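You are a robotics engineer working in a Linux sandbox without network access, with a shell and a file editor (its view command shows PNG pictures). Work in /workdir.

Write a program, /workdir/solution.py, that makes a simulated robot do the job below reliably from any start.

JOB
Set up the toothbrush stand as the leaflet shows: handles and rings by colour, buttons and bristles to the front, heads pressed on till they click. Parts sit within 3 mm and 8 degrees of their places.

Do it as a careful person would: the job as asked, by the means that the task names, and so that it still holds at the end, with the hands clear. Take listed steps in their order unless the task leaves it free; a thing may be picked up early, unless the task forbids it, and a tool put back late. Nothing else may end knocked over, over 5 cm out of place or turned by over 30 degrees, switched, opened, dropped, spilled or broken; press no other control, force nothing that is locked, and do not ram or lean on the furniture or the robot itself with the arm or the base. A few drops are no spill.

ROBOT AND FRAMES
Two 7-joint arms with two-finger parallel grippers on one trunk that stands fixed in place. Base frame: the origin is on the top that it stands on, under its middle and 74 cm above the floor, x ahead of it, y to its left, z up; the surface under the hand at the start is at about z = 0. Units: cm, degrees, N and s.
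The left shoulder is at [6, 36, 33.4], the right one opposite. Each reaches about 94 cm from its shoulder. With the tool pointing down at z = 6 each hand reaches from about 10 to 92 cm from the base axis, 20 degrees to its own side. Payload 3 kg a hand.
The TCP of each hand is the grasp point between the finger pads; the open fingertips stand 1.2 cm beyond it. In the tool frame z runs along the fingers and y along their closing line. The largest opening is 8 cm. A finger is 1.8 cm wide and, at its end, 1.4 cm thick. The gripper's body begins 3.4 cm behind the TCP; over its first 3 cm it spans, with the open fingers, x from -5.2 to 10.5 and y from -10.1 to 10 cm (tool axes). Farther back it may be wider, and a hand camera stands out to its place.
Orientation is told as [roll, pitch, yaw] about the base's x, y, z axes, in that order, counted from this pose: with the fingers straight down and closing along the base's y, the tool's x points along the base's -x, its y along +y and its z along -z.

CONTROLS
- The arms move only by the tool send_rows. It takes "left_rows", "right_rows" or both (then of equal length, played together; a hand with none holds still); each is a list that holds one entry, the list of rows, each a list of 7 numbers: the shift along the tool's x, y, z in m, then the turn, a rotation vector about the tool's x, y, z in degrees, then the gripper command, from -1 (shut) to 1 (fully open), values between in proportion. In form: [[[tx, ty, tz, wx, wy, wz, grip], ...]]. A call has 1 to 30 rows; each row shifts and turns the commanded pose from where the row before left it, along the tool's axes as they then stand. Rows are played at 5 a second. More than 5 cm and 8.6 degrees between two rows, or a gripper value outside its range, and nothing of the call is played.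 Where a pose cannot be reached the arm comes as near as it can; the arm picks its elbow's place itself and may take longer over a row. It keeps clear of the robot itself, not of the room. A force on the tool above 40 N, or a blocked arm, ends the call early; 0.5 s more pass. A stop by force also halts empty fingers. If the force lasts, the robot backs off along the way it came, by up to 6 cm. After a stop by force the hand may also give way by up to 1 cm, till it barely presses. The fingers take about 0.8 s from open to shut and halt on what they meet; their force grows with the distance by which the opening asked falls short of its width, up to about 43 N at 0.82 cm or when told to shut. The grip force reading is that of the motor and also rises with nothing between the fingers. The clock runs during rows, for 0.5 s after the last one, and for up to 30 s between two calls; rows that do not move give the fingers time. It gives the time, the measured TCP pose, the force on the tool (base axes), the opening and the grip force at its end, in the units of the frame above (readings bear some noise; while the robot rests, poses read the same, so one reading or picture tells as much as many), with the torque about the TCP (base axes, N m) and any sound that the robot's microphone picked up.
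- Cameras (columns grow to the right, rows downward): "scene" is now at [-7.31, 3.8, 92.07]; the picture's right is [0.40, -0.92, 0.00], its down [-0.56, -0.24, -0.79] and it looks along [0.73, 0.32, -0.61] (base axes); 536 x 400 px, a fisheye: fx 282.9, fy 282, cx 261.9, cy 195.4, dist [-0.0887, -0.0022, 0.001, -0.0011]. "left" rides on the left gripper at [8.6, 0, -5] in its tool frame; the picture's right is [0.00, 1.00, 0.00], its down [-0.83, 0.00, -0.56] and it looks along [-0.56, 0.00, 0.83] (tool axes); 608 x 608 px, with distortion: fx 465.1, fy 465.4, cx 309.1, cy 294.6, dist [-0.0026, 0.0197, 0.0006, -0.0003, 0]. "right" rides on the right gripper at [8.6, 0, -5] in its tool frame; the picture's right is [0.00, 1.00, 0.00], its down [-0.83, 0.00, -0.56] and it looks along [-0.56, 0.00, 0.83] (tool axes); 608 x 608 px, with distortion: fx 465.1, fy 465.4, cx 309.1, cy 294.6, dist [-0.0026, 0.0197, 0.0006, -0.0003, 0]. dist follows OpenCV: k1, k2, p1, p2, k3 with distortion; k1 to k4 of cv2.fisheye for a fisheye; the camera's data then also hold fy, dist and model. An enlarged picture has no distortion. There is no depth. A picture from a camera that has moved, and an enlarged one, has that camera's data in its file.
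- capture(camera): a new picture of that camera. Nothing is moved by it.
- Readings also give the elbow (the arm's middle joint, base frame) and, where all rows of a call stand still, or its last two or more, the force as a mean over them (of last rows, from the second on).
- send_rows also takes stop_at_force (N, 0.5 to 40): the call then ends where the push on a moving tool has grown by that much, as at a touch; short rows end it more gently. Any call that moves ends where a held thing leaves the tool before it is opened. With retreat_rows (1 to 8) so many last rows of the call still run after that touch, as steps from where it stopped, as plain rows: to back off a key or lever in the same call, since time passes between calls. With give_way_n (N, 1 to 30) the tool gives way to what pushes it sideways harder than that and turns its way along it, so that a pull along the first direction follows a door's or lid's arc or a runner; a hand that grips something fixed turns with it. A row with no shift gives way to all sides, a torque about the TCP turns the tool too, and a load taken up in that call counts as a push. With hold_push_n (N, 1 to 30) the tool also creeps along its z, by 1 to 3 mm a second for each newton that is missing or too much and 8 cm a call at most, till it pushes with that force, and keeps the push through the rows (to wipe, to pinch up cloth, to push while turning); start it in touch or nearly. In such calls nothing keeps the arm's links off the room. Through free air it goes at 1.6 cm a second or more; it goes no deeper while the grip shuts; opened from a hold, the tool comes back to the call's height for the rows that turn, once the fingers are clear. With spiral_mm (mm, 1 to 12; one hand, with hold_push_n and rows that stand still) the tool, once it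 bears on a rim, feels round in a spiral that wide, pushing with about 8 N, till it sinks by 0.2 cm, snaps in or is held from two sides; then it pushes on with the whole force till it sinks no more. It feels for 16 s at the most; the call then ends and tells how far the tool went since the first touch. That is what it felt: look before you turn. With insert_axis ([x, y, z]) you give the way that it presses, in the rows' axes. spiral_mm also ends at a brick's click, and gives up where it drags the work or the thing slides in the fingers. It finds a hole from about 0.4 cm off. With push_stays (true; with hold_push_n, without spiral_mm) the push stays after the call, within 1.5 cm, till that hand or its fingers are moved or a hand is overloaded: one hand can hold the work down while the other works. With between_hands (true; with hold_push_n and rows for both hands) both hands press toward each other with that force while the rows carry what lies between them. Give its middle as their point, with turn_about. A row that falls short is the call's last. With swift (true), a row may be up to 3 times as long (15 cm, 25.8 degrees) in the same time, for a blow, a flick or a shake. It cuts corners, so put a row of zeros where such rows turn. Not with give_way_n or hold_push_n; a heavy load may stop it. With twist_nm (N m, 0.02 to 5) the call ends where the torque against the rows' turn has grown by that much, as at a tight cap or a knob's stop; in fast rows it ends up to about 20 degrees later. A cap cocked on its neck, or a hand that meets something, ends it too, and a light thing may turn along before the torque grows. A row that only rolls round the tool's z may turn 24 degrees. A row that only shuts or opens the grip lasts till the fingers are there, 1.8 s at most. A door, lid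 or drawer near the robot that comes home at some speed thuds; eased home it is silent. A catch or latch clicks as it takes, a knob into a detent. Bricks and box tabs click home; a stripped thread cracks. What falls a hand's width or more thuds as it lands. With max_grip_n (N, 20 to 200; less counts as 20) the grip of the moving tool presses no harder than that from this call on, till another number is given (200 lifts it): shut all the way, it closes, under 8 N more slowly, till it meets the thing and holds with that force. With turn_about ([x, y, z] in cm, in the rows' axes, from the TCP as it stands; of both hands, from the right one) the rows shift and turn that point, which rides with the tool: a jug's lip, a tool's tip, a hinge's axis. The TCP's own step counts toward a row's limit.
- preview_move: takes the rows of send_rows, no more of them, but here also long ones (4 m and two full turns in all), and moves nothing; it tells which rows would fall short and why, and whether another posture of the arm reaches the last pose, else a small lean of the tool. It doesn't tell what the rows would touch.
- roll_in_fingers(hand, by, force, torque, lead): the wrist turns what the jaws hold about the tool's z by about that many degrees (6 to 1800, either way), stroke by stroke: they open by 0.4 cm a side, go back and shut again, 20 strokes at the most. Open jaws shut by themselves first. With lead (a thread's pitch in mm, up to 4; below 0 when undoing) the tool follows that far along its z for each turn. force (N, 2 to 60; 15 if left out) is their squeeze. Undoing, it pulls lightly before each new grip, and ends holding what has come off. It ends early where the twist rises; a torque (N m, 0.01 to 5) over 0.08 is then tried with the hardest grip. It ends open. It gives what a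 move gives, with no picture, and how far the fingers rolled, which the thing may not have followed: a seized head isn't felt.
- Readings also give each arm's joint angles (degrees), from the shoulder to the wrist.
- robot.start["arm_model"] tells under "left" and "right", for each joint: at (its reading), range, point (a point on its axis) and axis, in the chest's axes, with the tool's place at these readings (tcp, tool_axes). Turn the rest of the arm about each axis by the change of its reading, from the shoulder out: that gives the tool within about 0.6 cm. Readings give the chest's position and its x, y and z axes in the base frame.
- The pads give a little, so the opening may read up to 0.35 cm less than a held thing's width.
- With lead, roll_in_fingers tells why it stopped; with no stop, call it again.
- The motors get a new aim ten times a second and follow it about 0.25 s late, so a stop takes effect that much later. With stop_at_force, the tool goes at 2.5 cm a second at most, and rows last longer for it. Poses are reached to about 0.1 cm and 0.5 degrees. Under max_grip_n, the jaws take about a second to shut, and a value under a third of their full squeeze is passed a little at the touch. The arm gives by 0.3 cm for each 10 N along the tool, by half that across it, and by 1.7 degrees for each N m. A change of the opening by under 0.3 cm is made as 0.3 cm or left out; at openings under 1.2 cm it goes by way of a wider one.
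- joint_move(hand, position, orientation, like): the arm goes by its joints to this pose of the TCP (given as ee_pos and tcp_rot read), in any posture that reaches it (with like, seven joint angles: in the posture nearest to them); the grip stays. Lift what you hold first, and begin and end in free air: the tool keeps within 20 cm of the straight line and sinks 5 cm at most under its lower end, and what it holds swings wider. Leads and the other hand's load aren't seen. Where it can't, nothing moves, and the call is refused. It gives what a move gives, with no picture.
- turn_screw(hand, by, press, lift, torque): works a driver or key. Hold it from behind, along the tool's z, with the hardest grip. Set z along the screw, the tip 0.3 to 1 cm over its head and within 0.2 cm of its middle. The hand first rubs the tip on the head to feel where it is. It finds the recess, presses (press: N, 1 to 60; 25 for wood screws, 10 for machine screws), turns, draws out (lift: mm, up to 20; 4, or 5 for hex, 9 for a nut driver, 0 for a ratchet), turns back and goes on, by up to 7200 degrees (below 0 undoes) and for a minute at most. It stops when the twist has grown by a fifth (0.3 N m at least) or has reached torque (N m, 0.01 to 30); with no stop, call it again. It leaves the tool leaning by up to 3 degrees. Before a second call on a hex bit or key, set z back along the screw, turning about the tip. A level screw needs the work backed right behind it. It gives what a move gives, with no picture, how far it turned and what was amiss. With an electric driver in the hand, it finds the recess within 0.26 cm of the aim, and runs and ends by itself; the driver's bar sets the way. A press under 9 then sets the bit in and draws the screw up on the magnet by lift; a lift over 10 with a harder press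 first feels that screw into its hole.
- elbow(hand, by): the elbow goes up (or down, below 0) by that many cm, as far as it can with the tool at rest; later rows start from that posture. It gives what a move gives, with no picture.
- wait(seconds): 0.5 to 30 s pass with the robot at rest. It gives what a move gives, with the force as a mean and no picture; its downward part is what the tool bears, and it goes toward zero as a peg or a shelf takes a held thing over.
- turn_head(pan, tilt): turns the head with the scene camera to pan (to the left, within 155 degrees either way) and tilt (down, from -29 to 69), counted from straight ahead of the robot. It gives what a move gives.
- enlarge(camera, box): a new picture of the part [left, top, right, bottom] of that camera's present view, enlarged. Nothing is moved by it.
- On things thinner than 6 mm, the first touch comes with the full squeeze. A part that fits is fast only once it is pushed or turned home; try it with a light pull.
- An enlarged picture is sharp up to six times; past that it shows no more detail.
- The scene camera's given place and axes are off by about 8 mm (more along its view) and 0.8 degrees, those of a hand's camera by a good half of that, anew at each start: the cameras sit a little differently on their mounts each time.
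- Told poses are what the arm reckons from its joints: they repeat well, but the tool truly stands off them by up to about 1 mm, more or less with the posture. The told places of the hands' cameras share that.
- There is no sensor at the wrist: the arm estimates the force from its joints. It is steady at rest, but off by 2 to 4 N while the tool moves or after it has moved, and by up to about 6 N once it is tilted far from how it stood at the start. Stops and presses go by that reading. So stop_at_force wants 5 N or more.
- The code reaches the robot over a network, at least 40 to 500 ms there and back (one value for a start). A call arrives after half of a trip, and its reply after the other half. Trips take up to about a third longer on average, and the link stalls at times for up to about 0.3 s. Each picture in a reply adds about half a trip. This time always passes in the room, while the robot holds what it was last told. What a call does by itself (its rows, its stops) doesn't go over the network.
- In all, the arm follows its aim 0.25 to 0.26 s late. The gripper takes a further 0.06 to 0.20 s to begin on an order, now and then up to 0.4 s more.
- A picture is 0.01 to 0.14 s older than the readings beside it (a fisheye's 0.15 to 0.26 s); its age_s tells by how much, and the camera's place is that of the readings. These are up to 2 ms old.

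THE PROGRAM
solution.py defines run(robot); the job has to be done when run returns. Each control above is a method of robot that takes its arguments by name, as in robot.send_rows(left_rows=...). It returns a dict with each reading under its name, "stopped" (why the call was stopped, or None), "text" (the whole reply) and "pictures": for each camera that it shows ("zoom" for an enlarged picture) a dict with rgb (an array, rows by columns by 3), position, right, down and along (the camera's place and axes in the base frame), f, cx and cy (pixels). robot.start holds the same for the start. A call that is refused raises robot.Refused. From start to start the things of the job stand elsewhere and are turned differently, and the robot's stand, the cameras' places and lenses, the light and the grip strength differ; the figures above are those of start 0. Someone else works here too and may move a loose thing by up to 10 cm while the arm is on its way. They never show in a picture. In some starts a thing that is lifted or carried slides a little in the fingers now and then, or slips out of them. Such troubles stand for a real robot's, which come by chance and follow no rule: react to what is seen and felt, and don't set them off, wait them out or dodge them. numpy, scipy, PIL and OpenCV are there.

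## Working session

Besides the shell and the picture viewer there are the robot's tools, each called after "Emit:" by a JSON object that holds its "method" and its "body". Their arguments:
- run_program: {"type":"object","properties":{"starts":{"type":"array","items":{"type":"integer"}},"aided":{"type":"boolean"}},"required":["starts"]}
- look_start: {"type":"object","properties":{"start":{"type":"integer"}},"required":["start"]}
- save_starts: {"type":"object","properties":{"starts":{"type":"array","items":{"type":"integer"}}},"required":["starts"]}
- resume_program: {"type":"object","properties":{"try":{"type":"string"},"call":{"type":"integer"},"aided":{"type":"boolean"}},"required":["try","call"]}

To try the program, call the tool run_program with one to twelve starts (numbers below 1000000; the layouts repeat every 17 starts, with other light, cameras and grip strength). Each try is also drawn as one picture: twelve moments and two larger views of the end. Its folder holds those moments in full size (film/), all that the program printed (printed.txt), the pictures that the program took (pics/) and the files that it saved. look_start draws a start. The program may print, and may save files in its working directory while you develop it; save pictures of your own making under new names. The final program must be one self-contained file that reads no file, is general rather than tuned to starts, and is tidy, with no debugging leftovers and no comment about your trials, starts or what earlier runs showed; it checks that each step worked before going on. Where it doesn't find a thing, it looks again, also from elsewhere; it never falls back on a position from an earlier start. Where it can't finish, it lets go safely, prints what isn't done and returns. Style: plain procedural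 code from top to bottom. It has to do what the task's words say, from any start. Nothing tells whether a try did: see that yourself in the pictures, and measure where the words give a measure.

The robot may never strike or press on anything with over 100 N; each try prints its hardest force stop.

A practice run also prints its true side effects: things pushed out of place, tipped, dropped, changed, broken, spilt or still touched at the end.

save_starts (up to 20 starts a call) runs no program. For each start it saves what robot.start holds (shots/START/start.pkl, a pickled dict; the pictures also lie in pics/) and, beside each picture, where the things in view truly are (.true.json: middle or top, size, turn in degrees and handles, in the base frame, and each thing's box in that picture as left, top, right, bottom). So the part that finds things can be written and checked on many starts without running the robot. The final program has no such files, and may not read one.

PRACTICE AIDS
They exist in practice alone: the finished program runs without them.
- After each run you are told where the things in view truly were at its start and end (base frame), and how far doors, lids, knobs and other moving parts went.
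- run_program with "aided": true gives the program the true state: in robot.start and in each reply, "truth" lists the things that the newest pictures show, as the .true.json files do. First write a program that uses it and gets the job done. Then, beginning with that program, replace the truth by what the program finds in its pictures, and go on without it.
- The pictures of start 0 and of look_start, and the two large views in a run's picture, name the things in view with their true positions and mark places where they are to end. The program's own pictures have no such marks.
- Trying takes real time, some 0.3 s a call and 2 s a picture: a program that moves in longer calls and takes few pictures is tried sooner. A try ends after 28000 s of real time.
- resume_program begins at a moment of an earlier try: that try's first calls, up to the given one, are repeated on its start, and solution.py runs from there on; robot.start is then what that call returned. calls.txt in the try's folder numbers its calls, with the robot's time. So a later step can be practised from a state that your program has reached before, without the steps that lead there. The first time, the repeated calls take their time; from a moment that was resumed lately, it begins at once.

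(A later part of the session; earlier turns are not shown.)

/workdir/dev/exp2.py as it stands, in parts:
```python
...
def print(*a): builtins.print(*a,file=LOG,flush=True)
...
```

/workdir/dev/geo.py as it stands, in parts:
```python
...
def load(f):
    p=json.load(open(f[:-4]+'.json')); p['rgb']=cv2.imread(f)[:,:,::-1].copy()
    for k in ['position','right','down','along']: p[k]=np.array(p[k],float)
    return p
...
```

Emit:
{"method": "run_program", "body": {"starts": [238,239,245,248,252,240,241,253,242,243], "aided": true}}

```text
start 238: the program ran to its end; ended at 2055 s after 956 calls; force stops 1, the hardest at 42 N; side effects: none; picture: runs/020_start238/film.png
truly, at the start (base frame, cm): toothbrush handle middle [41.6, -25.5, 8.4], turned 90.0 degrees; marker ring middle [60.1, -18.0, 1.3], turned 90.0 degrees; travel cover middle [52.6, 23.0, 5.9], turned 90.0 degrees; toothbrush handle middle [41.6, -18.5, 8.4], turned 90.0 degrees; marker ring middle [60.1, -31.0, 1.3], turned 90.0 degrees; travel cover middle [52.6, 29.8, 5.9], turned 90.0 degrees; toothbrush handle middle [41.6, -32.5, 8.4], turned 90.0 degrees; marker ring middle [60.1, -24.5, 1.3], turned 90.0 degrees; travel cover middle [52.6, 36.6, 5.9], turned 90.0 degrees; rinsing cup middle [41.6, 24.0, 5.2], turned 90.0 degrees; rinsing cup middle [41.6, 35.0, 5.2], turned 90.0 degrees; toothpaste pump middle [61.6, 35.0, 7.7], turned 90.0 degrees; sand timer middle [60.6, 17.0, 5.2], turned 90.0 degrees; dental pick pot middle [60.6, 8.0, 4.1], turned 90.0 degrees; floss case middle [60.6, -3.0, 3.2], turned 90.0 degrees; brush head middle [51.7, -31.0, 4.4], turned 90.0 degrees
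truly, at the end (base frame, cm): toothbrush handle middle [48.7, -9.0, 9.8], turned 91.0 degrees; marker ring middle [48.7, -9.0, 15.1], turned 13.0 degrees; travel cover middle [48.8, 3.0, 18.5], turned 60.0 degrees; toothbrush handle middle [48.8, -3.0, 9.8], turned 91.0 degrees; marker ring middle [48.7, -2.9, 15.1], turned 135.0 degrees; travel cover middle [52.6, 29.8, 5.9], turned 90.0 degrees; toothbrush handle middle [48.7, 3.0, 9.8], turned 91.0 degrees; marker ring middle [48.8, 3.0, 15.1], turned 105.0 degrees; travel cover middle [52.6, 36.6, 5.9], turned 90.0 degrees; rinsing cup middle [42.6, -8.5, 6.6], turned 89.0 degrees; rinsing cup middle [42.5, -0.9, 6.6], turned 90.0 degrees; toothpaste pump middle [42.5, 6.1, 9.1], turned 90.0 degrees; sand timer middle [48.8, 8.4, 6.6], turned 119.0 degrees; dental pick pot middle [48.7, 13.5, 5.5], turned 90.0 degrees; floss case middle [42.5, 12.7, 4.6], turned 90.0 degrees; brush head middle [54.3, -16.2, 1.6], turned 71.0 degrees
Not done: red head, green head, red cover, green cover

start 239: the program ran to its end; ended at 1609 s after 731 calls; force stops 0; side effects: none; picture: runs/020_start239/film.png
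truly, at the start (base frame, cm): toothbrush handle middle [41.6, -25.5, 8.4], turned 90.0 degrees; marker ring middle [60.1, -18.0, 1.3], turned 90.0 degrees; travel cover middle [52.6, 23.0, 5.9], turned 90.0 degrees; toothbrush handle middle [41.6, -18.5, 8.4], turned 90.0 degrees; marker ring middle [60.1, -31.0, 1.3], turned 90.0 degrees; travel cover middle [52.6, 29.8, 5.9], turned 90.0 degrees; toothbrush handle middle [41.6, -32.5, 8.4], turned 90.0 degrees; marker ring middle [60.1, -24.5, 1.3], turned 90.0 degrees; travel cover middle [52.6, 36.6, 5.9], turned 90.0 degrees; rinsing cup middle [41.6, 24.0, 5.2], turned 90.0 degrees; rinsing cup middle [41.6, 35.0, 5.2], turned 90.0 degrees; toothpaste pump middle [61.6, 35.0, 7.7], turned 90.0 degrees; sand timer middle [60.6, 17.0, 5.2], turned 90.0 degrees; dental pick pot middle [60.6, 8.0, 4.1], turned 90.0 degrees; floss case middle [60.6, -3.0, 3.2], turned 90.0 degrees; brush head middle [51.7, -31.0, 4.4], turned 90.0 degrees
truly, at the end (base frame, cm): toothbrush handle middle [48.7, -9.0, 9.8], turned 91.0 degrees; marker ring middle [48.7, -9.0, 15.1], turned 91.0 degrees; travel cover middle [48.7, 3.0, 18.5], turned 105.0 degrees; toothbrush handle middle [48.7, -3.0, 9.8], turned 103.0 degrees; marker ring middle [48.7, -3.0, 15.1], turned 135.0 degrees; travel cover middle [48.7, -3.0, 18.5], turned 104.0 degrees; toothbrush handle middle [48.8, 3.0, 9.8], turned 91.0 degrees; marker ring middle [48.8, 3.0, 15.1], turned 2.0 degrees; travel cover middle [48.7, -9.0, 18.5], turned 45.0 degrees; rinsing cup middle [42.5, -8.4, 6.6], turned 89.0 degrees; rinsing cup middle [42.5, -0.9, 6.6], turned 52.0 degrees; toothpaste pump middle [42.5, 6.1, 9.1], turned 90.0 degrees; sand timer middle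 [48.7, 8.4, 6.6], turned 119.0 degrees; dental pick pot middle [48.7, 13.5, 5.5], turned 89.0 degrees; floss case middle [42.5, 12.9, 4.6], turned 90.0 degrees; brush head middle [48.8, -3.0, 19.0], turned 90.0 degrees
The stand is set up.

start 245: the program ran to its end; ended at 1154 s after 619 calls; force stops 0; side effects: none; picture: runs/020_start245/film.png
truly, at the start (base frame, cm): toothbrush handle middle [41.6, -35.5, 8.4], turned 90.0 degrees; marker ring middle [60.1, -28.0, 1.3], turned 90.0 degrees; travel cover middle [52.6, 13.0, 5.9], turned 90.0 degrees; toothbrush handle middle [41.6, -28.5, 8.4], turned 90.0 degrees; marker ring middle [60.1, -41.0, 1.3], turned 90.0 degrees; travel cover middle [52.6, 19.8, 5.9], turned 90.0 degrees; toothbrush handle middle [41.6, -42.5, 8.4], turned 90.0 degrees; marker ring middle [60.1, -34.5, 1.3], turned 90.0 degrees; travel cover middle [52.6, 26.6, 5.9], turned 90.0 degrees; rinsing cup middle [41.6, 14.0, 5.2], turned 90.0 degrees; rinsing cup middle [41.6, 25.0, 5.2], turned 90.0 degrees; toothpaste pump middle [61.6, 25.0, 7.7], turned 90.0 degrees; sand timer middle [60.6, 7.0, 5.2], turned 90.0 degrees; dental pick pot middle [60.6, -2.0, 4.1], turned 90.0 degrees; floss case middle [60.6, -13.0, 3.2], turned 90.0 degrees; brush head middle [51.7, -41.0, 4.4], turned 90.0 degrees
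truly, at the end (base frame, cm): toothbrush handle middle [48.8, -19.0, 9.8], turned 91.0 degrees; marker ring middle [48.7, -18.9, 15.1], turned 76.0 degrees; travel cover middle [48.7, -13.0, 18.5], turned 117.0 degrees; toothbrush handle middle [48.8, -13.0, 9.8], turned 92.0 degrees; marker ring middle [48.7, -12.9, 15.1], turned 120.0 degrees; travel cover middle [48.7, -7.0, 18.5], turned 105.0 degrees; toothbrush handle middle [48.8, -7.0, 9.8], turned 91.0 degrees; marker ring middle [48.8, -7.0, 15.1], turned 111.0 degrees; travel cover middle [48.7, -19.0, 18.5], turned -59.0 degrees; rinsing cup middle [42.6, -18.5, 6.6], turned 105.0 degrees; rinsing cup middle [42.5, -11.0, 6.6], turned 105.0 degrees; toothpaste pump middle [42.5, -3.8, 9.1], turned 90.0 degrees; sand timer middle [48.7, -1.5, 6.6], turned 136.0 degrees; dental pick pot middle [48.7, 3.5, 5.5], turned 90.0 degrees; floss case middle [42.5, 2.7, 4.6], turned 90.0 degrees; brush head middle [48.9, -7.0, 19.0], turned 89.0 degrees
The stand is set up.

start 248: the program ran to its end; ended at 1485 s after 771 calls; force stops 0; side effects: none; picture: runs/020_start248/film.png
truly, at the start (base frame, cm): toothbrush handle middle [41.6, -15.5, 8.4], turned 90.0 degrees; marker ring middle [60.1, -8.0, 1.3], turned 90.0 degrees; travel cover middle [52.6, 33.0, 5.9], turned 90.0 degrees; toothbrush handle middle [41.6, -8.5, 8.4], turned 90.0 degrees; marker ring middle [60.1, -21.0, 1.3], turned 90.0 degrees; travel cover middle [52.6, 39.8, 5.9], turned 90.0 degrees; toothbrush handle middle [41.6, -22.5, 8.4], turned 90.0 degrees; marker ring middle [60.1, -14.5, 1.3], turned 90.0 degrees; travel cover middle [52.6, 46.6, 5.9], turned 90.0 degrees; rinsing cup middle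 [41.6, 34.0, 5.2], turned 90.0 degrees; rinsing cup middle [41.6, 45.0, 5.2], turned 90.0 degrees; toothpaste pump middle [61.6, 45.0, 7.7], turned 90.0 degrees; sand timer middle [60.6, 27.0, 5.2], turned 90.0 degrees; dental pick pot middle [60.6, 18.0, 4.1], turned 90.0 degrees; floss case middle [60.6, 7.0, 3.2], turned 90.0 degrees; toothbrush stand middle [46.1, 12.0, 2.8], turned 90.0 degrees
truly, at the end (base frame, cm): toothbrush handle middle [48.7, 1.0, 9.8], turned 90.0 degrees; marker ring middle [48.6, 1.0, 15.1], turned 58.0 degrees; travel cover middle [48.7, 13.1, 18.5], turned 90.0 degrees; toothbrush handle middle [48.8, 7.0, 9.8], turned 90.0 degrees; marker ring middle [48.8, 7.0, 15.1], turned 57.0 degrees; travel cover middle [48.8, 7.1, 18.5], turned 90.0 degrees; toothbrush handle middle [48.8, 13.0, 9.8], turned 89.0 degrees; marker ring middle [48.8, 13.0, 15.1], turned 93.0 degrees; travel cover middle [48.7, 0.9, 18.5], turned 30.0 degrees; rinsing cup middle [42.5, 1.4, 6.6], turned 75.0 degrees; rinsing cup middle [42.5, 9.0, 6.6], turned 90.0 degrees; toothpaste pump middle [42.4, 16.2, 9.1], turned 90.0 degrees; sand timer middle [48.6, 18.4, 6.6], turned 120.0 degrees; dental pick pot middle [48.7, 23.5, 5.5], turned 90.0 degrees; floss case middle [42.4, 22.8, 4.6], turned 90.0 degrees; brush head middle [48.8, 1.0, 19.0], turned 88.0 degrees
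The stand is set up.

start 252: the program ran to its end; ended at 1675 s after 793 calls; force stops 1, the hardest at 56 N; side effects: none; picture: runs/020_start252/film.png
truly, at the start (base frame, cm): toothbrush handle middle [18.5, -12.1, 8.4], turned 45.0 degrees; travel cover middle [60.5, 14.4, 5.9], turned 45.0 degrees; toothbrush handle middle [23.4, -7.1, 8.4], turned 45.0 degrees; travel cover middle [65.3, 19.2, 5.9], turned 45.0 degrees; toothbrush handle middle [13.5, -17.0, 8.4], turned 45.0 degrees; travel cover middle [70.1, 24.0, 5.9], turned 45.0 degrees; rinsing cup middle [53.5, 22.9, 5.2], turned 45.0 degrees; rinsing cup middle [61.2, 30.7, 5.2], turned 45.0 degrees; toothpaste pump middle [75.4, 16.5, 7.7], turned 45.0 degrees; sand timer middle [61.9, 4.5, 5.2], turned 45.0 degrees; dental pick pot middle [55.6, -1.8, 4.1], turned 45.0 degrees; floss case middle [47.8, -9.6, 3.2], turned 45.0 degrees; toothbrush stand middle [41.1, 4.2, 2.8], turned 45.0 degrees; toothbrush board middle [45.0, 0.3, 1.3], turned 45.0 degrees
truly, at the end (base frame, cm): toothbrush handle middle [35.1, -5.4, 9.8], turned 45.0 degrees; marker ring middle [35.1, -5.3, 15.1], turned 45.0 degrees; travel cover middle [60.5, 14.4, 5.9], turned 45.0 degrees; toothbrush handle middle [43.7, 30.9, 1.4], turned -47.0 degrees; marker ring middle [27.7, -29.1, 1.3], turned 45.0 degrees; travel cover middle [43.7, 3.1, 18.5], turned 15.0 degrees; toothbrush handle middle [43.7, 3.1, 9.8], turned 43.0 degrees; marker ring middle [43.6, 3.1, 15.1], turned 73.0 degrees; travel cover middle [35.1, -5.3, 18.5], turned -1.0 degrees; rinsing cup middle [31.1, -0.6, 6.6], turned -14.0 degrees; rinsing cup middle [36.4, 4.7, 6.6], turned 83.0 degrees; toothpaste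 pump middle [41.5, 9.7, 9.1], turned 45.0 degrees; sand timer middle [47.5, 6.9, 6.6], turned 105.0 degrees; dental pick pot middle [51.0, 10.6, 5.5], turned 45.0 degrees; floss case middle [46.2, 14.4, 4.6], turned 46.0 degrees; brush head middle [35.2, -5.4, 19.0], turned 46.0 degrees
Not done: green handle, green ring, green head, green cover

start 240: the program ran to its end; ended at 2584 s after 1065 calls; force stops 0; side effects: none; picture: runs/020_start240/film.png
truly, at the start (base frame, cm): toothbrush handle middle [41.6, -25.5, 8.4], turned 90.0 degrees; marker ring middle [60.1, -18.0, 1.3], turned 90.0 degrees; travel cover middle [52.6, 23.0, 5.9], turned 90.0 degrees; toothbrush handle middle [41.6, -18.5, 8.4], turned 90.0 degrees; marker ring middle [60.1, -31.0, 1.3], turned 90.0 degrees; travel cover middle [52.6, 29.8, 5.9], turned 90.0 degrees; toothbrush handle middle [41.6, -32.5, 8.4], turned 90.0 degrees; marker ring middle [60.1, -24.5, 1.3], turned 90.0 degrees; travel cover middle [52.6, 36.6, 5.9], turned 90.0 degrees; rinsing cup middle [41.6, 24.0, 5.2], turned 90.0 degrees; rinsing cup middle [41.6, 35.0, 5.2], turned 90.0 degrees; toothpaste pump middle [61.6, 35.0, 7.7], turned 90.0 degrees; sand timer middle [60.6, 17.0, 5.2], turned 90.0 degrees; dental pick pot middle [60.6, 8.0, 4.1], turned 90.0 degrees; floss case middle [60.6, -3.0, 3.2], turned 90.0 degrees; brush head middle [51.7, -31.0, 4.4], turned 90.0 degrees
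truly, at the end (base frame, cm): toothbrush handle middle [48.7, -9.0, 9.8], turned 91.0 degrees; marker ring middle [48.6, -9.0, 15.1], turned 60.0 degrees; travel cover middle [57.3, 19.8, 2.4], turned 131.0 degrees; toothbrush handle middle [48.7, -3.0, 9.8], turned 91.0 degrees; marker ring middle [48.6, -3.0, 15.1], turned 170.0 degrees; travel cover middle [50.2, -0.1, 7.3], turned 105.0 degrees; toothbrush handle middle [48.8, 3.0, 9.8], turned 91.0 degrees; marker ring middle [48.7, 3.0, 15.1], turned -57.0 degrees; travel cover middle [48.7, -9.0, 18.5], turned 45.0 degrees; rinsing cup middle [42.5, -8.6, 6.6], turned 90.0 degrees; rinsing cup middle [42.6, -1.1, 6.6], turned 112.0 degrees; toothpaste pump middle [42.4, 6.1, 9.1], turned 90.0 degrees; sand timer middle [48.7, 8.3, 6.6], turned 119.0 degrees; dental pick pot middle [48.7, 13.4, 5.5], turned 86.0 degrees; floss case middle [42.6, 12.7, 4.6], turned 90.0 degrees; brush head middle [48.8, -3.0, 19.0], turned 90.0 degrees
Not done: green cover, blue cover

start 241: the program ran to its end; ended at 970 s after 610 calls; force stops 0; side effects: none; picture: runs/020_start241/film.png
truly, at the start (base frame, cm): toothbrush handle middle [41.6, -25.5, 8.4], turned 90.0 degrees; marker ring middle [60.1, -18.0, 1.3], turned 90.0 degrees; travel cover middle [52.6, 23.0, 5.9], turned 90.0 degrees; toothbrush handle middle [41.6, -18.5, 8.4], turned 90.0 degrees; marker ring middle [60.1, -31.0, 1.3], turned 90.0 degrees; travel cover middle [52.6, 29.8, 5.9], turned 90.0 degrees; toothbrush handle middle [41.6, -32.5, 8.4], turned 90.0 degrees; marker ring middle [60.1, -24.5, 1.3], turned 90.0 degrees; travel cover middle [52.6, 36.6, 5.9], turned 90.0 degrees; rinsing cup middle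 [41.6, 24.0, 5.2], turned 90.0 degrees; rinsing cup middle [41.6, 35.0, 5.2], turned 90.0 degrees; toothpaste pump middle [61.6, 35.0, 7.7], turned 90.0 degrees; sand timer middle [60.6, 17.0, 5.2], turned 90.0 degrees; dental pick pot middle [60.6, 8.0, 4.1], turned 90.0 degrees; floss case middle [60.6, -3.0, 3.2], turned 90.0 degrees; brush head middle [51.7, -31.0, 4.4], turned 90.0 degrees
truly, at the end (base frame, cm): toothbrush handle middle [48.7, -9.0, 9.8], turned 93.0 degrees; marker ring middle [48.7, -9.0, 15.1], turned 93.0 degrees; travel cover middle [48.7, 3.0, 18.5], turned 110.0 degrees; toothbrush handle middle [48.7, -3.0, 9.8], turned 90.0 degrees; marker ring middle [48.8, -2.9, 15.1], turned 150.0 degrees; travel cover middle [48.8, -9.0, 18.5], turned 60.0 degrees; toothbrush handle middle [48.7, 3.1, 9.8], turned 91.0 degrees; marker ring middle [48.7, 3.1, 15.1], turned 106.0 degrees; travel cover middle [48.7, -3.0, 18.5], turned 45.0 degrees; rinsing cup middle [42.6, -8.5, 6.6], turned 90.0 degrees; rinsing cup middle [42.6, -1.0, 6.6], turned 124.0 degrees; toothpaste pump middle [42.5, 6.2, 9.1], turned 90.0 degrees; sand timer middle [48.7, 8.4, 6.6], turned 120.0 degrees; dental pick pot middle [48.7, 13.5, 5.5], turned 90.0 degrees; floss case middle [42.4, 12.7, 4.6], turned 90.0 degrees; brush head middle [48.8, -3.0, 19.0], turned 88.0 degrees
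The stand is set up.

start 253: the program ran to its end; ended at 1576 s after 725 calls; force stops 0; side effects: none; picture: runs/020_start253/film.png
truly, at the start (base frame, cm): toothbrush handle middle [18.5, -12.1, 8.4], turned 45.0 degrees; travel cover middle [60.5, 14.4, 5.9], turned 45.0 degrees; toothbrush handle middle [23.4, -7.1, 8.4], turned 45.0 degrees; travel cover middle [65.3, 19.2, 5.9], turned 45.0 degrees; toothbrush handle middle [13.5, -17.0, 8.4], turned 45.0 degrees; travel cover middle [70.1, 24.0, 5.9], turned 45.0 degrees; rinsing cup middle [53.5, 22.9, 5.2], turned 45.0 degrees; rinsing cup middle [61.2, 30.7, 5.2], turned 45.0 degrees; toothpaste pump middle [75.4, 16.5, 7.7], turned 45.0 degrees; sand timer middle [61.9, 4.5, 5.2], turned 45.0 degrees; dental pick pot middle [55.6, -1.8, 4.1], turned 45.0 degrees; floss case middle [47.8, -9.6, 3.2], turned 45.0 degrees; brush head middle [21.7, -23.1, 4.4], turned 45.0 degrees; brush head middle [26.3, -18.5, 4.4], turned 45.0 degrees; toothbrush stand middle [41.1, 4.2, 2.8], turned 45.0 degrees; toothbrush leaflet middle [29.5, 30.5, 13.3], turned 48.0 degrees
truly, at the end (base frame, cm): toothbrush handle middle [35.2, -5.4, 9.8], turned 44.0 degrees; marker ring middle [35.2, -5.4, 15.1], turned -68.0 degrees; travel cover middle [60.5, 14.4, 5.9], turned 45.0 degrees; toothbrush handle middle [61.0, 32.3, 8.4], turned 59.0 degrees; marker ring middle [39.0, -4.5, 2.7], turned -74.0 degrees; travel cover middle [65.3, 19.2, 5.9], turned 45.0 degrees; toothbrush handle middle [69.0, 8.2, 8.4], turned 9.0 degrees; marker ring middle [32.2, -24.5, 1.3], turned 45.0 degrees; travel cover middle [35.1, -5.5, 18.5], turned -112.0 degrees; rinsing cup middle [57.2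, 24.2, 5.2], turned -113.0 degrees; rinsing cup middle [57.0, 0.1, 5.2], turned -90.0 degrees; toothpaste pump middle [41.5, 9.6, 9.1], turned 46.0 degrees; sand timer middle [47.5, 6.9, 6.6], turned -76.0 degrees; dental pick pot middle [51.0, 10.5, 5.5], turned 46.0 degrees; floss case middle [46.2, 14.4, 4.6], turned 45.0 degrees; brush head middle [35.3, -5.5, 19.0], turned 45.0 degrees
Not done: first cup, second cup, green handle, blue handle, green ring, blue ring, green head, blue head, green cover, blue cover

start 242: the program ran to its end; ended at 1477 s after 773 calls; force stops 0; side effects: none; picture: runs/020_start242/film.png
truly, at the start (base frame, cm): toothbrush handle middle [41.6, -25.5, 8.4], turned 90.0 degrees; marker ring middle [60.1, -18.0, 1.3], turned 90.0 degrees; travel cover middle [52.6, 23.0, 5.9], turned 90.0 degrees; toothbrush handle middle [41.6, -18.5, 8.4], turned 90.0 degrees; marker ring middle [60.1, -31.0, 1.3], turned 90.0 degrees; travel cover middle [52.6, 29.8, 5.9], turned 90.0 degrees; toothbrush handle middle [41.6, -32.5, 8.4], turned 90.0 degrees; marker ring middle [60.1, -24.5, 1.3], turned 90.0 degrees; travel cover middle [52.6, 36.6, 5.9], turned 90.0 degrees; rinsing cup middle [41.6, 24.0, 5.2], turned 90.0 degrees; rinsing cup middle [41.6, 35.0, 5.2], turned 90.0 degrees; toothpaste pump middle [61.6, 35.0, 7.7], turned 90.0 degrees; sand timer middle [60.6, 17.0, 5.2], turned 90.0 degrees; dental pick pot middle [60.6, 8.0, 4.1], turned 90.0 degrees; floss case middle [60.6, -3.0, 3.2], turned 90.0 degrees; brush head middle [51.7, -31.0, 4.4], turned 90.0 degrees
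truly, at the end (base frame, cm): toothbrush handle middle [48.7, -9.0, 9.8], turned 92.0 degrees; marker ring middle [48.8, -9.0, 15.1], turned -179.0 degrees; travel cover middle [48.7, 3.0, 18.5], turned 135.0 degrees; toothbrush handle middle [48.7, -3.0, 9.8], turned 90.0 degrees; marker ring middle [48.7, -3.0, 15.1], turned 136.0 degrees; travel cover middle [48.7, -9.0, 18.5], turned 112.0 degrees; toothbrush handle middle [48.7, 3.0, 9.8], turned 91.0 degrees; marker ring middle [48.6, 3.0, 15.1], turned 49.0 degrees; travel cover middle [48.8, -3.0, 18.5], turned 60.0 degrees; rinsing cup middle [42.0, 26.2, 5.2], turned -101.0 degrees; rinsing cup middle [62.0, 26.0, 5.2], turned 105.0 degrees; toothpaste pump middle [46.2, 33.9, 7.7], turned 27.0 degrees; sand timer middle [42.2, 38.1, 5.2], turned 73.0 degrees; dental pick pot middle [48.7, 13.6, 5.5], turned 90.0 degrees; floss case middle [42.6, 12.8, 4.6], turned 90.0 degrees; brush head middle [48.8, -9.0, 19.0], turned 91.0 degrees
Not done: first cup, second cup, pump, timer

start 243: the program ran to its end; ended at 1233 s after 701 calls; force stops 0; side effects: none; picture: runs/020_start243/film.png
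truly, at the start (base frame, cm): toothbrush handle middle [41.6, -25.5, 8.4], turned 90.0 degrees; marker ring middle [60.1, -18.0, 1.3], turned 90.0 degrees; travel cover middle [52.6, 23.0, 5.9], turned 90.0 degrees; toothbrush handle middle [41.6, -18.5, 8.4], turned 90.0 degrees; marker ring middle [60.1, -31.0, 1.3], turned 90.0 degrees; travel cover middle [52.6, 29.8, 5.9], turned 90.0 degrees; toothbrush handle middle [41.6, -32.5, 8.4], turned 90.0 degrees; marker ring middle [60.1, -24.5, 1.3], turned 90.0 degrees; travel cover middle [52.6, 36.6, 5.9], turned 90.0 degrees; rinsing cup middle [41.6, 24.0, 5.2], turned 90.0 degrees; rinsing cup middle [41.6, 35.0, 5.2], turned 90.0 degrees; toothpaste pump middle [61.6, 35.0, 7.7], turned 90.0 degrees; sand timer middle [60.6, 17.0, 5.2], turned 90.0 degrees; dental pick pot middle [60.6, 8.0, 4.1], turned 90.0 degrees; floss case middle [60.6, -3.0, 3.2], turned 90.0 degrees; brush head middle [51.7, -31.0, 4.4], turned 90.0 degrees
truly, at the end (base frame, cm): toothbrush handle middle [48.7, -9.0, 9.8], turned 90.0 degrees; marker ring middle [48.7, -9.0, 15.1], turned -150.0 degrees; travel cover middle [48.6, 3.0, 18.5], turned 118.0 degrees; toothbrush handle middle [48.8, -3.0, 9.8], turned 91.0 degrees; marker ring middle [48.7, -2.9, 15.1], turned 136.0 degrees; travel cover middle [48.7, -2.9, 18.5], turned 105.0 degrees; toothbrush handle middle [48.7, 3.0, 9.8], turned 91.0 degrees; marker ring middle [48.7, 3.0, 15.1], turned -167.0 degrees; travel cover middle [48.7, -9.0, 18.5], turned 45.0 degrees; rinsing cup middle [42.5, -8.5, 6.6], turned 90.0 degrees; rinsing cup middle [42.5, -1.0, 6.6], turned 90.0 degrees; toothpaste pump middle [42.5, 6.1, 9.1], turned 90.0 degrees; sand timer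 middle [48.7, 8.4, 6.6], turned 120.0 degrees; dental pick pot middle [48.7, 13.5, 5.5], turned 89.0 degrees; floss case middle [42.5, 12.7, 4.6], turned 90.0 degrees; brush head middle [48.8, -9.0, 19.0], turned 90.0 degrees
The stand is set up.
```

```bash
cd /workdir; python dev/dsum.py 020 | cut -c1-330
```

```text
## 238 2054.5 e
   first cup: DROP[43.9,17.7,12.8] | chkF S(l0.1) | t0 ok
   red ring: DROP[53.6,-12.3,16.2] | chkF S(l1.0) | t0 pickF | chkF S(l0.0) | noplan STR t8->l0 setdown | t0 ok
   red head: DROP[49.4,-11.0,23.3] | chkF S(l22.4) | t0 pickF | !68,_13,_27,_-16,_108,_-36]_[]_the_arm_fell_short chkF S(l90.4) | noplan t0->l0 ROOM:green_head_15s setdown DROP[58.7,-11.5,14.3] LOSE:green_head_0.67 | t60->l0 pickF | chkF S(l99.3) | noplan noplan ROOM:None_3s | STR chkF S(l111.5) | t105->l90 pickF | chkF S(l88.0)
   green head: ROOM:None_2s | chkF S(l90.4) | noplan noplan ROOM:None_2s | chkF S(l52.7) | STR t15->l0 pickF | chkF chkF chkF S(l54.8) | t0->l0 pickF | STR chkF S(l72.6) | noplan noplan ROOM:None_3s | chkF chkF S(l96.5) | t75->l90 pickF | LOSE:blue_head_0.15 chkF S(l65.8) | t38->l0 pickF | STR chkF chkF chkF chkF chkF S(None) GA
   blue head: setdown | t60->l0 setdown | t0 pickF | t0 ok
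   blue cover: STR t0 ok
## 239 1608.3 e
   second cup: DROP[42.5,-1.0,15.4] | chkF S(l50.1) | t45->l0 setdown | t0 ok
   floss: STR t0 ok
   blue handle: DROP[48.7,-16.9,24.4] | chkF S(l0.1) | t0 ok
   blue ring: DROP[54.5,-6.2,14.9] | chkF S(l0.0) | noplan t15->l0 setdown | noplan t8->l0 setdown | t0 ok
   green head: DROP[52.4,-25.2,15.8] | chkF S(l0.1) | STR t0 ok
   green cover: DROP[52.7,29.9,16.8] | chkF S(l0.1) | t0 ok
## 240 2584.2 e
   second cup: pickF | chkF S(l0.0) | t0 setdown | t0 ok
   pot: pickF | chkF S(l0.1) | t0 ok
   timer: STR t0 ok
   red ring: DROP[60.2,-18.1,5.4] pickF | chkF S(l3.8) | t0 ok
   green ring: STR t0 DROP[48.5,-3.0,18.0] | ok S(l0.1)
   blue ring: DROP[52.2,-2.0,18.8] | chkF S(l4.1) | noplan t23->l0 setdown | noplan t8->l0 setdown | noplan t8->l0 setdown | t0 ok
   green cover: DROP[48.6,-3.0,33.0] | chkF S(l2.6) | noplan noplan ROOM:None_112s | chkF chkF chkF S(l0.1) | noplan noplan ROOM:None_94s | chkF chkF chkF chkF chkF S(None) GAVEUP
   blue cover: DROP[51.4,11.0,25.6] | chkF S(l0.1) | noplan noplan ROOM:None_106s | STR chkF chkF chkF S(l141.4) | STR t82->l90 pickF | chkF !54,_6,_21,_117,_-3,_57,_50]_[]_the_arm_fell_short chkF chkF S(l0.1) | noplan noplan ROOM:None_100s | chkF chkF chkF chkF chkF S(None) GAVEUP
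## 241  969.9 e
   second cup: DROP[41.6,35.0,11.1] pickF | chkF S(l0.0) | t0 ok
   red handle: DROP[41.7,-25.4,15.9] pickF | chkF S(l0.3) | STR t0 ok
   green ring: DROP[48.6,-3.0,19.8] | ok S(l0.2)
   green cover: DROP[54.3,14.7,21.4] | chkF S(l0.1) | t0 ok
   blue cover: DROP[49.0,3.1,32.0] | ok S(l0.1)
## 242 1477.0 e
   green handle: DROP[41.6,-18.4,15.8] pickF | chkF S(l0.0) | STR t0 ok
   red ring: DROP[60.3,-18.0,5.4] pickF | chkF S(l6.2) | noplan t8->l0 setdown | t0 ok
   blue ring: DROP[58.2,-14.7,8.5] | chkF S(l0.0) | t0 ok
   red head: DROP[51.7,-30.9,8.0] pickF | chkF S(l0.3) | t0 ok
   red cover: DROP[48.7,-8.9,32.7] | chkF S(l91.7) | noplan STR t8->l0 ROOM:first_cup_21s setdown | noplan t23->l0 ROOM:timer_23s setdown | noplan t45->l0 ROOM:second_cup_19s setdown | noplan t0->l0 ROOM:pump_12s setdown | noplan noplan ROOM:None_23s | chkF S(l88.8) | t68->l0 setdown | t0 ok
## 243 1232.7 e
   red handle: DROP[48.7,-9.1,18.5] | chkF S(l88.9) | noplan t15->l0 ROOM:green_handle_10s setdown DROP[62.1,-6.0,14.2] | noplan t0->l0 ROOM:green_head_13s setdown DROP[57.5,-14.0,13.2] LOSE:green_head_0.70 | t68->l0 setdown | t0 pickF | t0 ok
   red ring: pickF | chkF S(l4.2) | t0 ok
   green head: setdown | t38->l0 setdown | STR t25 ok
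   blue head: DROP[51.6,-18.0,15.3] | chkF S(l0.1) | t25 ok
   blue cover: DROP[49.0,3.0,31.9] | ok S(l0.2)
## 245 1154.0 e
   blue ring: DROP[58.1,-24.5,8.4] | chkF S(l2.8) | noplan t22->l0 setdown | t0 ok
   green head: DROP[48.7,-13.0,21.2] ok
   blue head: DROP[48.7,-7.0,22.1] ok
   red cover: DROP[52.6,26.6,16.9] | chkF S(l0.4) | t0 ok
   green cover: DROP[51.2,-5.3,32.2] | chkF S(l0.2) | t0 ok
   blue cover: STR
## 248 1484.6 e
   blue handle: DROP[48.6,-3.6,28.8] | STR LOSE:green_head_0.05 LOSE:blue_head_0.18 chkF S(l89.2) | t82->l90 setdown | t60->l0 setdown | STR t0 pickF | t0 pickF | t0 ok
   red ring: DROP[59.9,-8.0,9.5] | chkF S(l6.3) | t0 ok
   green ring: DROP[48.6,7.0,20.8] | ok S(l0.1)
   blue ring: DROP[54.9,2.3,15.3] | chkF S(l0.0) | noplan t8->l0 setdown | t0 ok
   green head: setdown DROP[55.8,1.6,6.6] | chkF S(l89.0) | t37->l0 setdown | t15 pickF | t25 ok
   blue head: pickF | chkF S(l0.1) | t0 ok
## 252 1675.4 e
   first cup: DROP[31.1,-1.1,11.3] | chkF S(l96.1) | noplan t15->l0 ROOM:green_handle_11s setdown DROP[46.4,18.5,17.5] LOSE:green_handle_0.73 | noplan t22->l0 ROOM:red_handle_12s pickF | noplan t22->l0 ROOM:red_handle_11s setdown DROP[34.0,7.4,17.7] LOSE:red_handle_0.67 | t68->l0 pickF | chkF S(l95.1) | t53->l0 setdown | t0 ok
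   second cup: STR t0 DROP[47.3,11.2,13.0] | chkF S(l0.2) | t0 ok
   red handle: pickF | chkF S(l71.1) | t68->l0 pickF | chkF S(l71.9) | STR t75->l0 setdown | t0 ok
   green handle: pickF | t82->l90 pickF | chkF S(l90.4) | t45->l0 pickF | chkF S(l90.6) | t45->l0 pickF | chkF S(l90.3) | t67->l0 pickF | STR chkF S(l90.1) | t68->l0 pickF | chkF S(l90.2) | t60->l0 pickF | chkF S(l90.4) | STR t45->l0 pickF GAVEUP
   blue head: STR t0 ok
## 253 1576.0 e
   blue handle: DROP[42.4,1.5,29.2] | chkF S(l90.0) | t90->l90 setdown | t45->l0 setdown | t0 pickF | t0 ok
   red ring: DROP[35.1,-5.5,21.0] | chkF S(l4.8) | noplan t22->l0 setdown | noplan t8->l0 setdown | t0 ok
   green ring: DROP[39.5,-1.3,20.9] | chkF S(l4.5) | noplan noplan ROOM:None_61s | STR chkF S(l4.8) | noplan noplan ROOM:None_52s | chkF chkF S(l57.5) | noplan ROOM:None_30s | chkF chkF chkF S(l13.7) | noplan noplan t0->l0 ROOM:first_cup_81s setdown | noplan noplan t15->l0 ROOM:second_cup_71s setdown | noplan noplan t15->l0 ROOM
   red cover: DROP[53.5,3.4,21.3] | chkF S(l0.0) | t0 ok
```

```bash
cd /workdir && python - <<'EOF'
import pickle
L=pickle.load(open('runs/020_start239/looks.pkl','rb'));last=None
for n,r in enumerate(L,1):
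    T=r['truth']['things'] if isinstance(r['truth'],dict) else r['truth']
    for t in T:
        if 'handle' in t['name'] and abs(t['centre'][1]+3)<1 and abs(t['centre'][0]-48.7)<1 and t['yaw']!=last: print(n,t['centre'],t['yaw']);last=t['yaw']
EOF
grep -n "== blue ring" -A60 runs/020_start239/log.txt | awk '!s[$0]++' | cut -c1-215 | head -64
```

```text
55 [48.8, -3.1, 14.3] 92.0
59 [48.8, -3.0, 14.2] 103.0
193: 893.9 == blue ring 
194- 893.9   plan ('right', 'side', -15, 'tilt', 0, 'at', [0.0, 0.0, 1.35], ('turn', 15)) 0.7s
195- 904.2   look#78 [60.07, -24.49, 0.84] y0.3 l0.1 0.72 | T [0.0, -0.0, 0.1] y90.0 l0
196- 910.3     mv r [60.07, -24.49, 2.19] err [0.04, -0.04, 0.0] F [-1.2, 1.1, -1.8] w 4.02 [-11, 36, 20, 123, -28, 26, -134] ['stop_at_force']  
197- 910.3   pre#79 [0.04, -0.02, -0.0] 0.69
198- 915.6   pick True w 1.87
199- 922.9   DROP blue ring at [54.5, -6.2, 14.9] w 0.0
200- 922.9   LOSE blue ring 0.69
201: 927.2 == blue ring AGAIN
202- 948.9   recheck #82 3 views
203- 948.9   check#82 False [0.08, 0.04, 0.01] yaw -0.0 lean 0.1 0.01 | T [-0.1, -6.0, 0.1] y135.0 l0 <<<
204- 948.9   fallen? blue ring 0 [56.54, -10.37, 0.79] y-2.8 l0.0 0.81 10s  | T [0.1, -0.0, 0.1] y101.0 l0
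205- 948.9   SEARCH blue ring [56.54, -10.37, 0.79] y-2.8 l0.0 14s
206: 948.9 == blue ring AGAIN
207- 948.9   plan None 0.6s
208- 948.9   plan ('right', 'side', -1, 'tilt', 15, 'at', [-0.0, 0.0, 1.63], ('spot', '[58.08, -10.0, 0.87] y-2.0 l0.0')) 6.1s
209- 980.7   look#83 [56.51, -10.38, 0.81] y-2.8 l0.1 0.72 | T [0.1, -0.0, 0.1] y101.0 l0
210- 985.2     mv r [56.52, -10.38, 2.43] err [0.04, 0.08, -0.03] F [-0.5, 1.0, -1.5] w 4.02 [-10, 46, 36, 110, -27, 48, -135] ['stop_at_force']  
211- 985.2   pre#84 [0.03, 0.02, 0.0] 0.67
212- 990.3   pick True w 1.79
213- 990.3   SET DOWN blue ring
214- 992.0   held#85 [-0.0, 0.03, -0.06] [0.3, -0.1, -0.0] 0.48 w 1.79  | T [-0.0, 0.0, 0.1] y103.0 l1
215- 997.0     mv r [58.07, -9.97, 1.64] err [0.02, -0.01, 0.75] F [0.3, 2.4, -1.7] w 1.79 [-10, 48, 36, 106, -27, 50, -136] ['stop_at_force'] stopped in row 15 (right hand): the force on the tool changed by as much
216:1000.6 == blue ring AGAIN
217-1000.6   plan None 0.9s
218-1000.6   plan ('right', 'side', 0, 'tilt', 8, 'at', [0.0, 0.0, 1.46], ('spot', '[62.08, 2.0, 0.87] y-55.9 l0.0')) 12.1s
219-1021.1   look#86 [58.08, -9.97, 0.81] y-2.0 l0.1 0.70 | T [0.0, -0.0, 0.1] y104.0 l0
220-1025.7     mv r [58.08, -9.97, 2.26] err [0.03, 0.01, -0.04] F [0.9, -0.6, -0.3] w 4.02 [-8, 45, 34, 111, -33, 41, -132] ['stop_at_force']  
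221-1025.7   pre#87 [0.03, 0.01, 0.01] 0.71
222-1030.8   pick True w 1.83
223-1030.8   SET DOWN blue ring
224-1036.3   held#88 [0.0, -0.01, -0.04] [0.3, -0.1, -0.0] 0.65 w 1.83  | T [0.0, 0.1, 0.1] y50.0 l1
225-1041.2     mv r [62.07, 2.0, 1.49] err [0.02, -0.08, 0.72] F [-1.5, -0.6, 1.0] w 1.83 [10, 52, 26, 94, -20, 40, -81] ['stop_at_force'] stopped in row 16 (right hand): the force on the tool changed by as much as 
226:1044.9 == blue ring AGAIN
227-1054.3   plan ('left', 'side', 105, 'tilt', 0, 'at', [0.0, 0.0, 1.35], ('turn', -105)) 0.8s
228-1065.0     mv l [62.08, 2.0, 4.57] err [0.1, -0.08, 0.43] F [1.5, -1.5, -0.3] w 3.98 [31, 42, 0, 102, 1, 36, -100] []  
229-1066.4   look#89 [62.15, 1.98, 1.03] y-55.9 l0.1 0.84 | T [-0.1, -0.1, -0.1] y50.0 l0
230-1071.0     mv l [62.15, 1.98, 2.38] err [0.01, -0.01, -0.06] F [-0.3, -0.3, -1.3] w 3.98 [31, 45, 0, 100, 0, 34, -100] ['stop_at_force']  
231-1071.0   pre#90 [0.02, 0.01, 0.02] 0.82
232-1076.0   pick True w 1.91
233-1081.7   held#91 [0.02, -0.04, -0.04] [-0.1, -0.2, 0.0] 0.65 w 1.91  | T [-0.2, 0.0, -0.1] y2.0 l0
234-1081.7   seat [48.72, 2.98, 14.81] y0.3 l0.1 0.65 hy 0.3
235-1087.6     mv l [48.7, 2.94, 16.07] err [0.02, -0.04, 0.06] F [0.1, 0.0, 0.6] w 1.91 [27, 13, 10, 129, -5, 37, -138] ['stop_at_force']  
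236-1091.3   LOSE blue ring 0.65
237-1091.3   check#92 True [0.01, -0.01, 0.05] yaw 0.0 lean 0.1 0.65 | T [-0.0, -0.1, -0.2] y2.0 l0
238-1091.3 == red head 
239-1102.6   plan ('right', 'side', 0, 'tilt', 0, 'at', [0.0, 0.0, 3.9], ('turn', 0)) 3.0s
240-1111.8   look#93 [51.56, -24.48, 0.77] y0.6 l0.1 0.57
241-1111.8   front 0.0 -> [51.57, -24.48, 0.77] y1.0 l0.1
242-1117.6     mv r [51.56, -24.48, 4.67] err [0.05, -0.06, 0.0] F [0.2, 0.1, 0.1] w 3.24 [-9, 23, 19, 141, -24, 19, -150] ['stop_at_force']  
243-1117.6   pre#94 [0.03, -0.02, 0.01] 0.62
244-1122.8   pick True w 1.09
245-1130.3   held#95 [-0.03, -0.04, -0.02] [0.4, -0.1, -0.0] 0.40 w 1.09 
246-1130.3   seat [48.63, -8.94, 15.4] y0.3 l0.1 0.72 hy 0.2
247-1135.9     mv r [48.65, -8.98, 19.23] err [0.08, 0.04, 0.59] F [-1.5, 0.7, -2.9] w 1.09 [-6, 6, 39, 135, -6, 41, -144] ['stop_at_force'] stopped in row 9 (right hand): the force on the tool changed by as much as
248-1139.7     mv r [48.73, -8.94, 19.82] err [0.23, 0.07, -0.58] F [-2.7, 1.3, 27.5] w 1.09 [-6, 6, 38, 135, -7, 40, -143] ['hold_push_n']  snap
249-1146.1     mv r [48.95, -8.88, 24.58] err [-0.26, -0.12, -0.35] F [-0.1, 0.5, -2.3] w 2.42 [-6, -1, 39, 133, 0, 47, -148] []  
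250-1146.1   LOSE red head 0.72
251-1146.1   front -3.0 -> [48.73, -8.95, 15.37] y-1.4 l0.1
252-1146.1   check#96 True [0.1, -0.02, -0.03] yaw -1.8 lean 0.0 0.61
253-1146.1 == green head 
254-1146.1   plan ('right', 'side', 0, 'tilt', 0, 'at', [0.0, 0.0, 3.9], ('turn', 0)) 3.0s
255-1152.9     mv r [48.95, -8.88, 24.58] err [-0.26, -0.11, -0.36] F [-0.2, 0.5, -2.4] w 3.2 [-6, -1, 39, 133, 0, 47, -148] []  
256-1154.4     mv r [48.95, -8.88, 25.42] err [-0.25, -0.11, -0.32] F [-0.3, 1.2, -2.0] w 3.2 [-6, -2, 39, 133, 1, 48, -149] []  
```

```bash
cd /workdir && grep -n -E "at 40 N|fell short|blocked" -B5 -A2 runs/020_start{238,252,240}/log.txt | cut -d/ -f3 | cut -c8-235 | head -70
```

```text
-216- 778.3     mv l [51.55, -16.45, 4.87] err [0.1, 0.4, 0.26] F [0.5, 7.9, 8.5] w 0.0 [39, 64, 19, 59, -21, 82, -30] []  
-217- 780.3     mv l [51.55, -16.45, 4.87] err [0.13, 0.35, 0.29] F [-0.5, 0.1, 3.4] w 3.19 [39, 64, 19, 59, -21, 82, -30] []  
-218- 782.0   LOSE red head 0.71
-219- 782.0   pick False w 3.19
-220- 782.0 == red head AGAIN
:221: 784.4     mv l [52.85, -18.77, 40.0] err [-0.28, 0.14, -19.01] F [1.1, 1.7, 1.4] w 3.19 [47, 68, 13, 27, -16, 108, -36] [] the arm fell short 
-222- 809.1   recheck #91 3 views
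-223- 809.1   check#91 False [0.06, -0.04, 0.0] yaw -0.0 lean 0.2 0.10

-483-2148.1   fallen? blue cover 0 [21.46, 15.89, 0.58] y1.8 l20.0 0.13 13s  | T [27.3, -15.1, 2.0] y105.0 l0 <<<
-484-2148.1   fallen? blue cover 90 [38.23, 11.74, 1.8] y105.5 l92.5 0.10 37s  | T [17.0, -11.9, 5.7] y105.0 l0 <<<
-485-2148.1   fallen? blue cover 180 [21.3, 15.96, 0.11] y179.5 l20.1 0.13 11s  | T [27.4, -15.2, 2.5] y105.0 l0 <<<
-486-2148.1   fallen? blue cover 60 [31.73, 7.64, 0.87] y-93.2 l48.0 0.11 22s  | T [19.8, -11.2, 3.1] y105.0 l0 <<<
-487-2148.1   fallen? blue cover 25 [25.98, 7.02, 0.71] y-143.5 l26.3 0.18 18s  | T [22.8, -8.8, 2.1] y105.0 l0 <<<
:488:2181.0     mv r [21.83, 18.66, 40.0] err [-0.01, -0.02, -10.76] F [-0.9, -0.2, 0.2] w 7.96 [54, 6, 21, 117, -3, 57, 50] [] the arm fell short 
-489-2208.8   recheck #172 3 views
-490-2208.8   check#172 False [0.0, 0.0, 0.0] yaw -0.0 lean 0.2 0.00 | T [1.5, -3.1, -11.2] y105.0 l0 <<<
```

```bash
cd /workdir && grep -n -E "passed its limit" -B5 -A1 runs/020_start{238,252}/log.txt | cut -d/ -f3 | cut -c8-235; grep -n "== green handle" -A22 runs/020_start239/log.txt | cut -c1-200 | head -30
```

```text
-214- 946.8   LOSE red handle 0.80
-215- 946.8   front 0 -> [35.1, -5.32, 2.25] y-45.1 l0.1
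-216- 946.8   check#79 True [-0.09, 0.07, 0.01] yaw -0.2 lean 0.1 0.74 | T [-0.0, 0.0, 0.0] y45.0 l0
-217- 946.8 == green handle 
-218- 960.0   plan ('left', 'side', -56, 'tilt', 82, 'at', [0.1, -0.15, 8.0], ('spot', '[50.81, 3.48, 2.26] y167.3 l90.0')) 5.8s
:219: 964.9     mv l [40.6, 27.98, 10.08] err [4.98, 8.7, 0.57] F [-0.8, -0.5, 0.7] w 4.83 [-3, 3, 1, 158, -19, 17, -103] [] stopped in row 13 (left hand): the force on the tool passed its limit at 56 N (the reading 
-220- 966.5   pick False w 4.83
114: 616.5 == green handle 
115- 616.5   plan ('right', 'side', -45, 'tilt', 0, 'at', [0.0, 0.0, 11.85], ('turn', 0)) 2.9s
116- 628.1   look#53 [41.51, -18.43, 0.76] y-1.2 l0.1 0.65 | T [0.1, -0.1, 0.1] y90.0 l0
117- 628.1   front -3 -> [41.51, -18.43, 0.76] y-1.5 l0.1
118- 634.2     mv r [41.5, -18.42, 12.61] err [-0.02, 0.13, 0.01] F [-1.7, 0.2, -1.2] w 4.68 [11, -1, 16, 157, 1, 24, -107] ['stop_at_force']  
119- 634.2   pre#54 [-0.01, 0.01, 0.01] 0.62
120- 639.2   pick True w 2.61
121- 645.9   held#55 [0.04, -0.02, -0.03] [-0.7, 0.4, -0.0] 0.57 w 2.61  | T [0.1, -0.1, 0.2] y92.0 l1
122- 645.9   seat [48.67, -2.97, 2.18] y0.2 l0.0 
123- 651.7     mv r [48.62, -2.95, 13.95] err [0.01, 0.14, 0.07] F [-0.3, -1.1, -1.8] w 2.61 [16, 17, 22, 130, -10, 35, -91] ['stop_at_force']  
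124- 656.0   LOSE green handle 0.57
125- 656.0   front -9 -> [48.65, -2.91, 2.2] y-11.1 l0.2
126- 656.0   check#56 False [-0.02, 0.06, 0.01] yaw -11.3 lean 0.1 0.60 | T [0.1, -0.0, 0.1] y92.0 l0
127: 656.0 == green handle AGAIN
128- 656.0   plan ('right', 'side', -45, 'tilt', 0, 'at', [0.0, 0.0, 11.85], ('turn', 0)) 2.8s
129- 668.8   look#57 [48.66, -2.88, 2.17] y-11.1 l0.1 0.53 | T [0.1, -0.0, 0.1] y92.0 l0
130- 668.8   front 0 -> [48.66, -2.88, 2.18] y-11.2 l0.1
131- 675.1     mv r [48.64, -2.88, 14.03] err [-0.03, 0.0, -0.04] F [0.0, 1.1, -1.3] w 4.72 [16, 17, 21, 129, -10, 35, -79] ['stop_at_force']  
132- 675.1   pre#58 [0.0, -0.03, 0.02] 0.54
133- 680.5   pick True w 2.57
134- 682.2   held#59 [-0.0, 0.05, -0.04] [0.2, 0.2, 0.0] 0.52 w 2.57  | T [0.1, 0.0, 0.1] y103.0 l0
135- 682.2   seat [48.67, -2.97, 2.17] y0.2 l0.0 
136- 688.1     mv r [48.7, -2.94, 13.93] err [-0.04, -0.02, 0.05] F [0.6, 0.5, -0.7] w 2.57 [15, 17, 22, 129, -11, 36, -90] ['stop_at_force']  
137- 692.3   LOSE green handle 0.52
138- 692.3   front 0 -> [48.6, -2.96, 2.18] y-0.9 l0.1
139- 692.3   check#60 True [-0.07, 0.0, 0.01] yaw -1.1 lean 0.1 0.57 | T [0.1, -0.0, 0.1] y103.0 l0
140- 692.3 == blue handle 
141- 692.3   plan ('right', 'side', -45, 'tilt', 0, 'at', [0.0, 0.0, 11.85], ('turn', 0)) 3.0s
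142- 706.1   look#61 [41.53, -32.44, 0.77] y-0.1 l0.0 0.70 | T [0.1, -0.1, 0.1] y90.0 l0
143- 706.1   front -3 -> [41.54, -32.44, 0.77] y-1.9 l0.0
```

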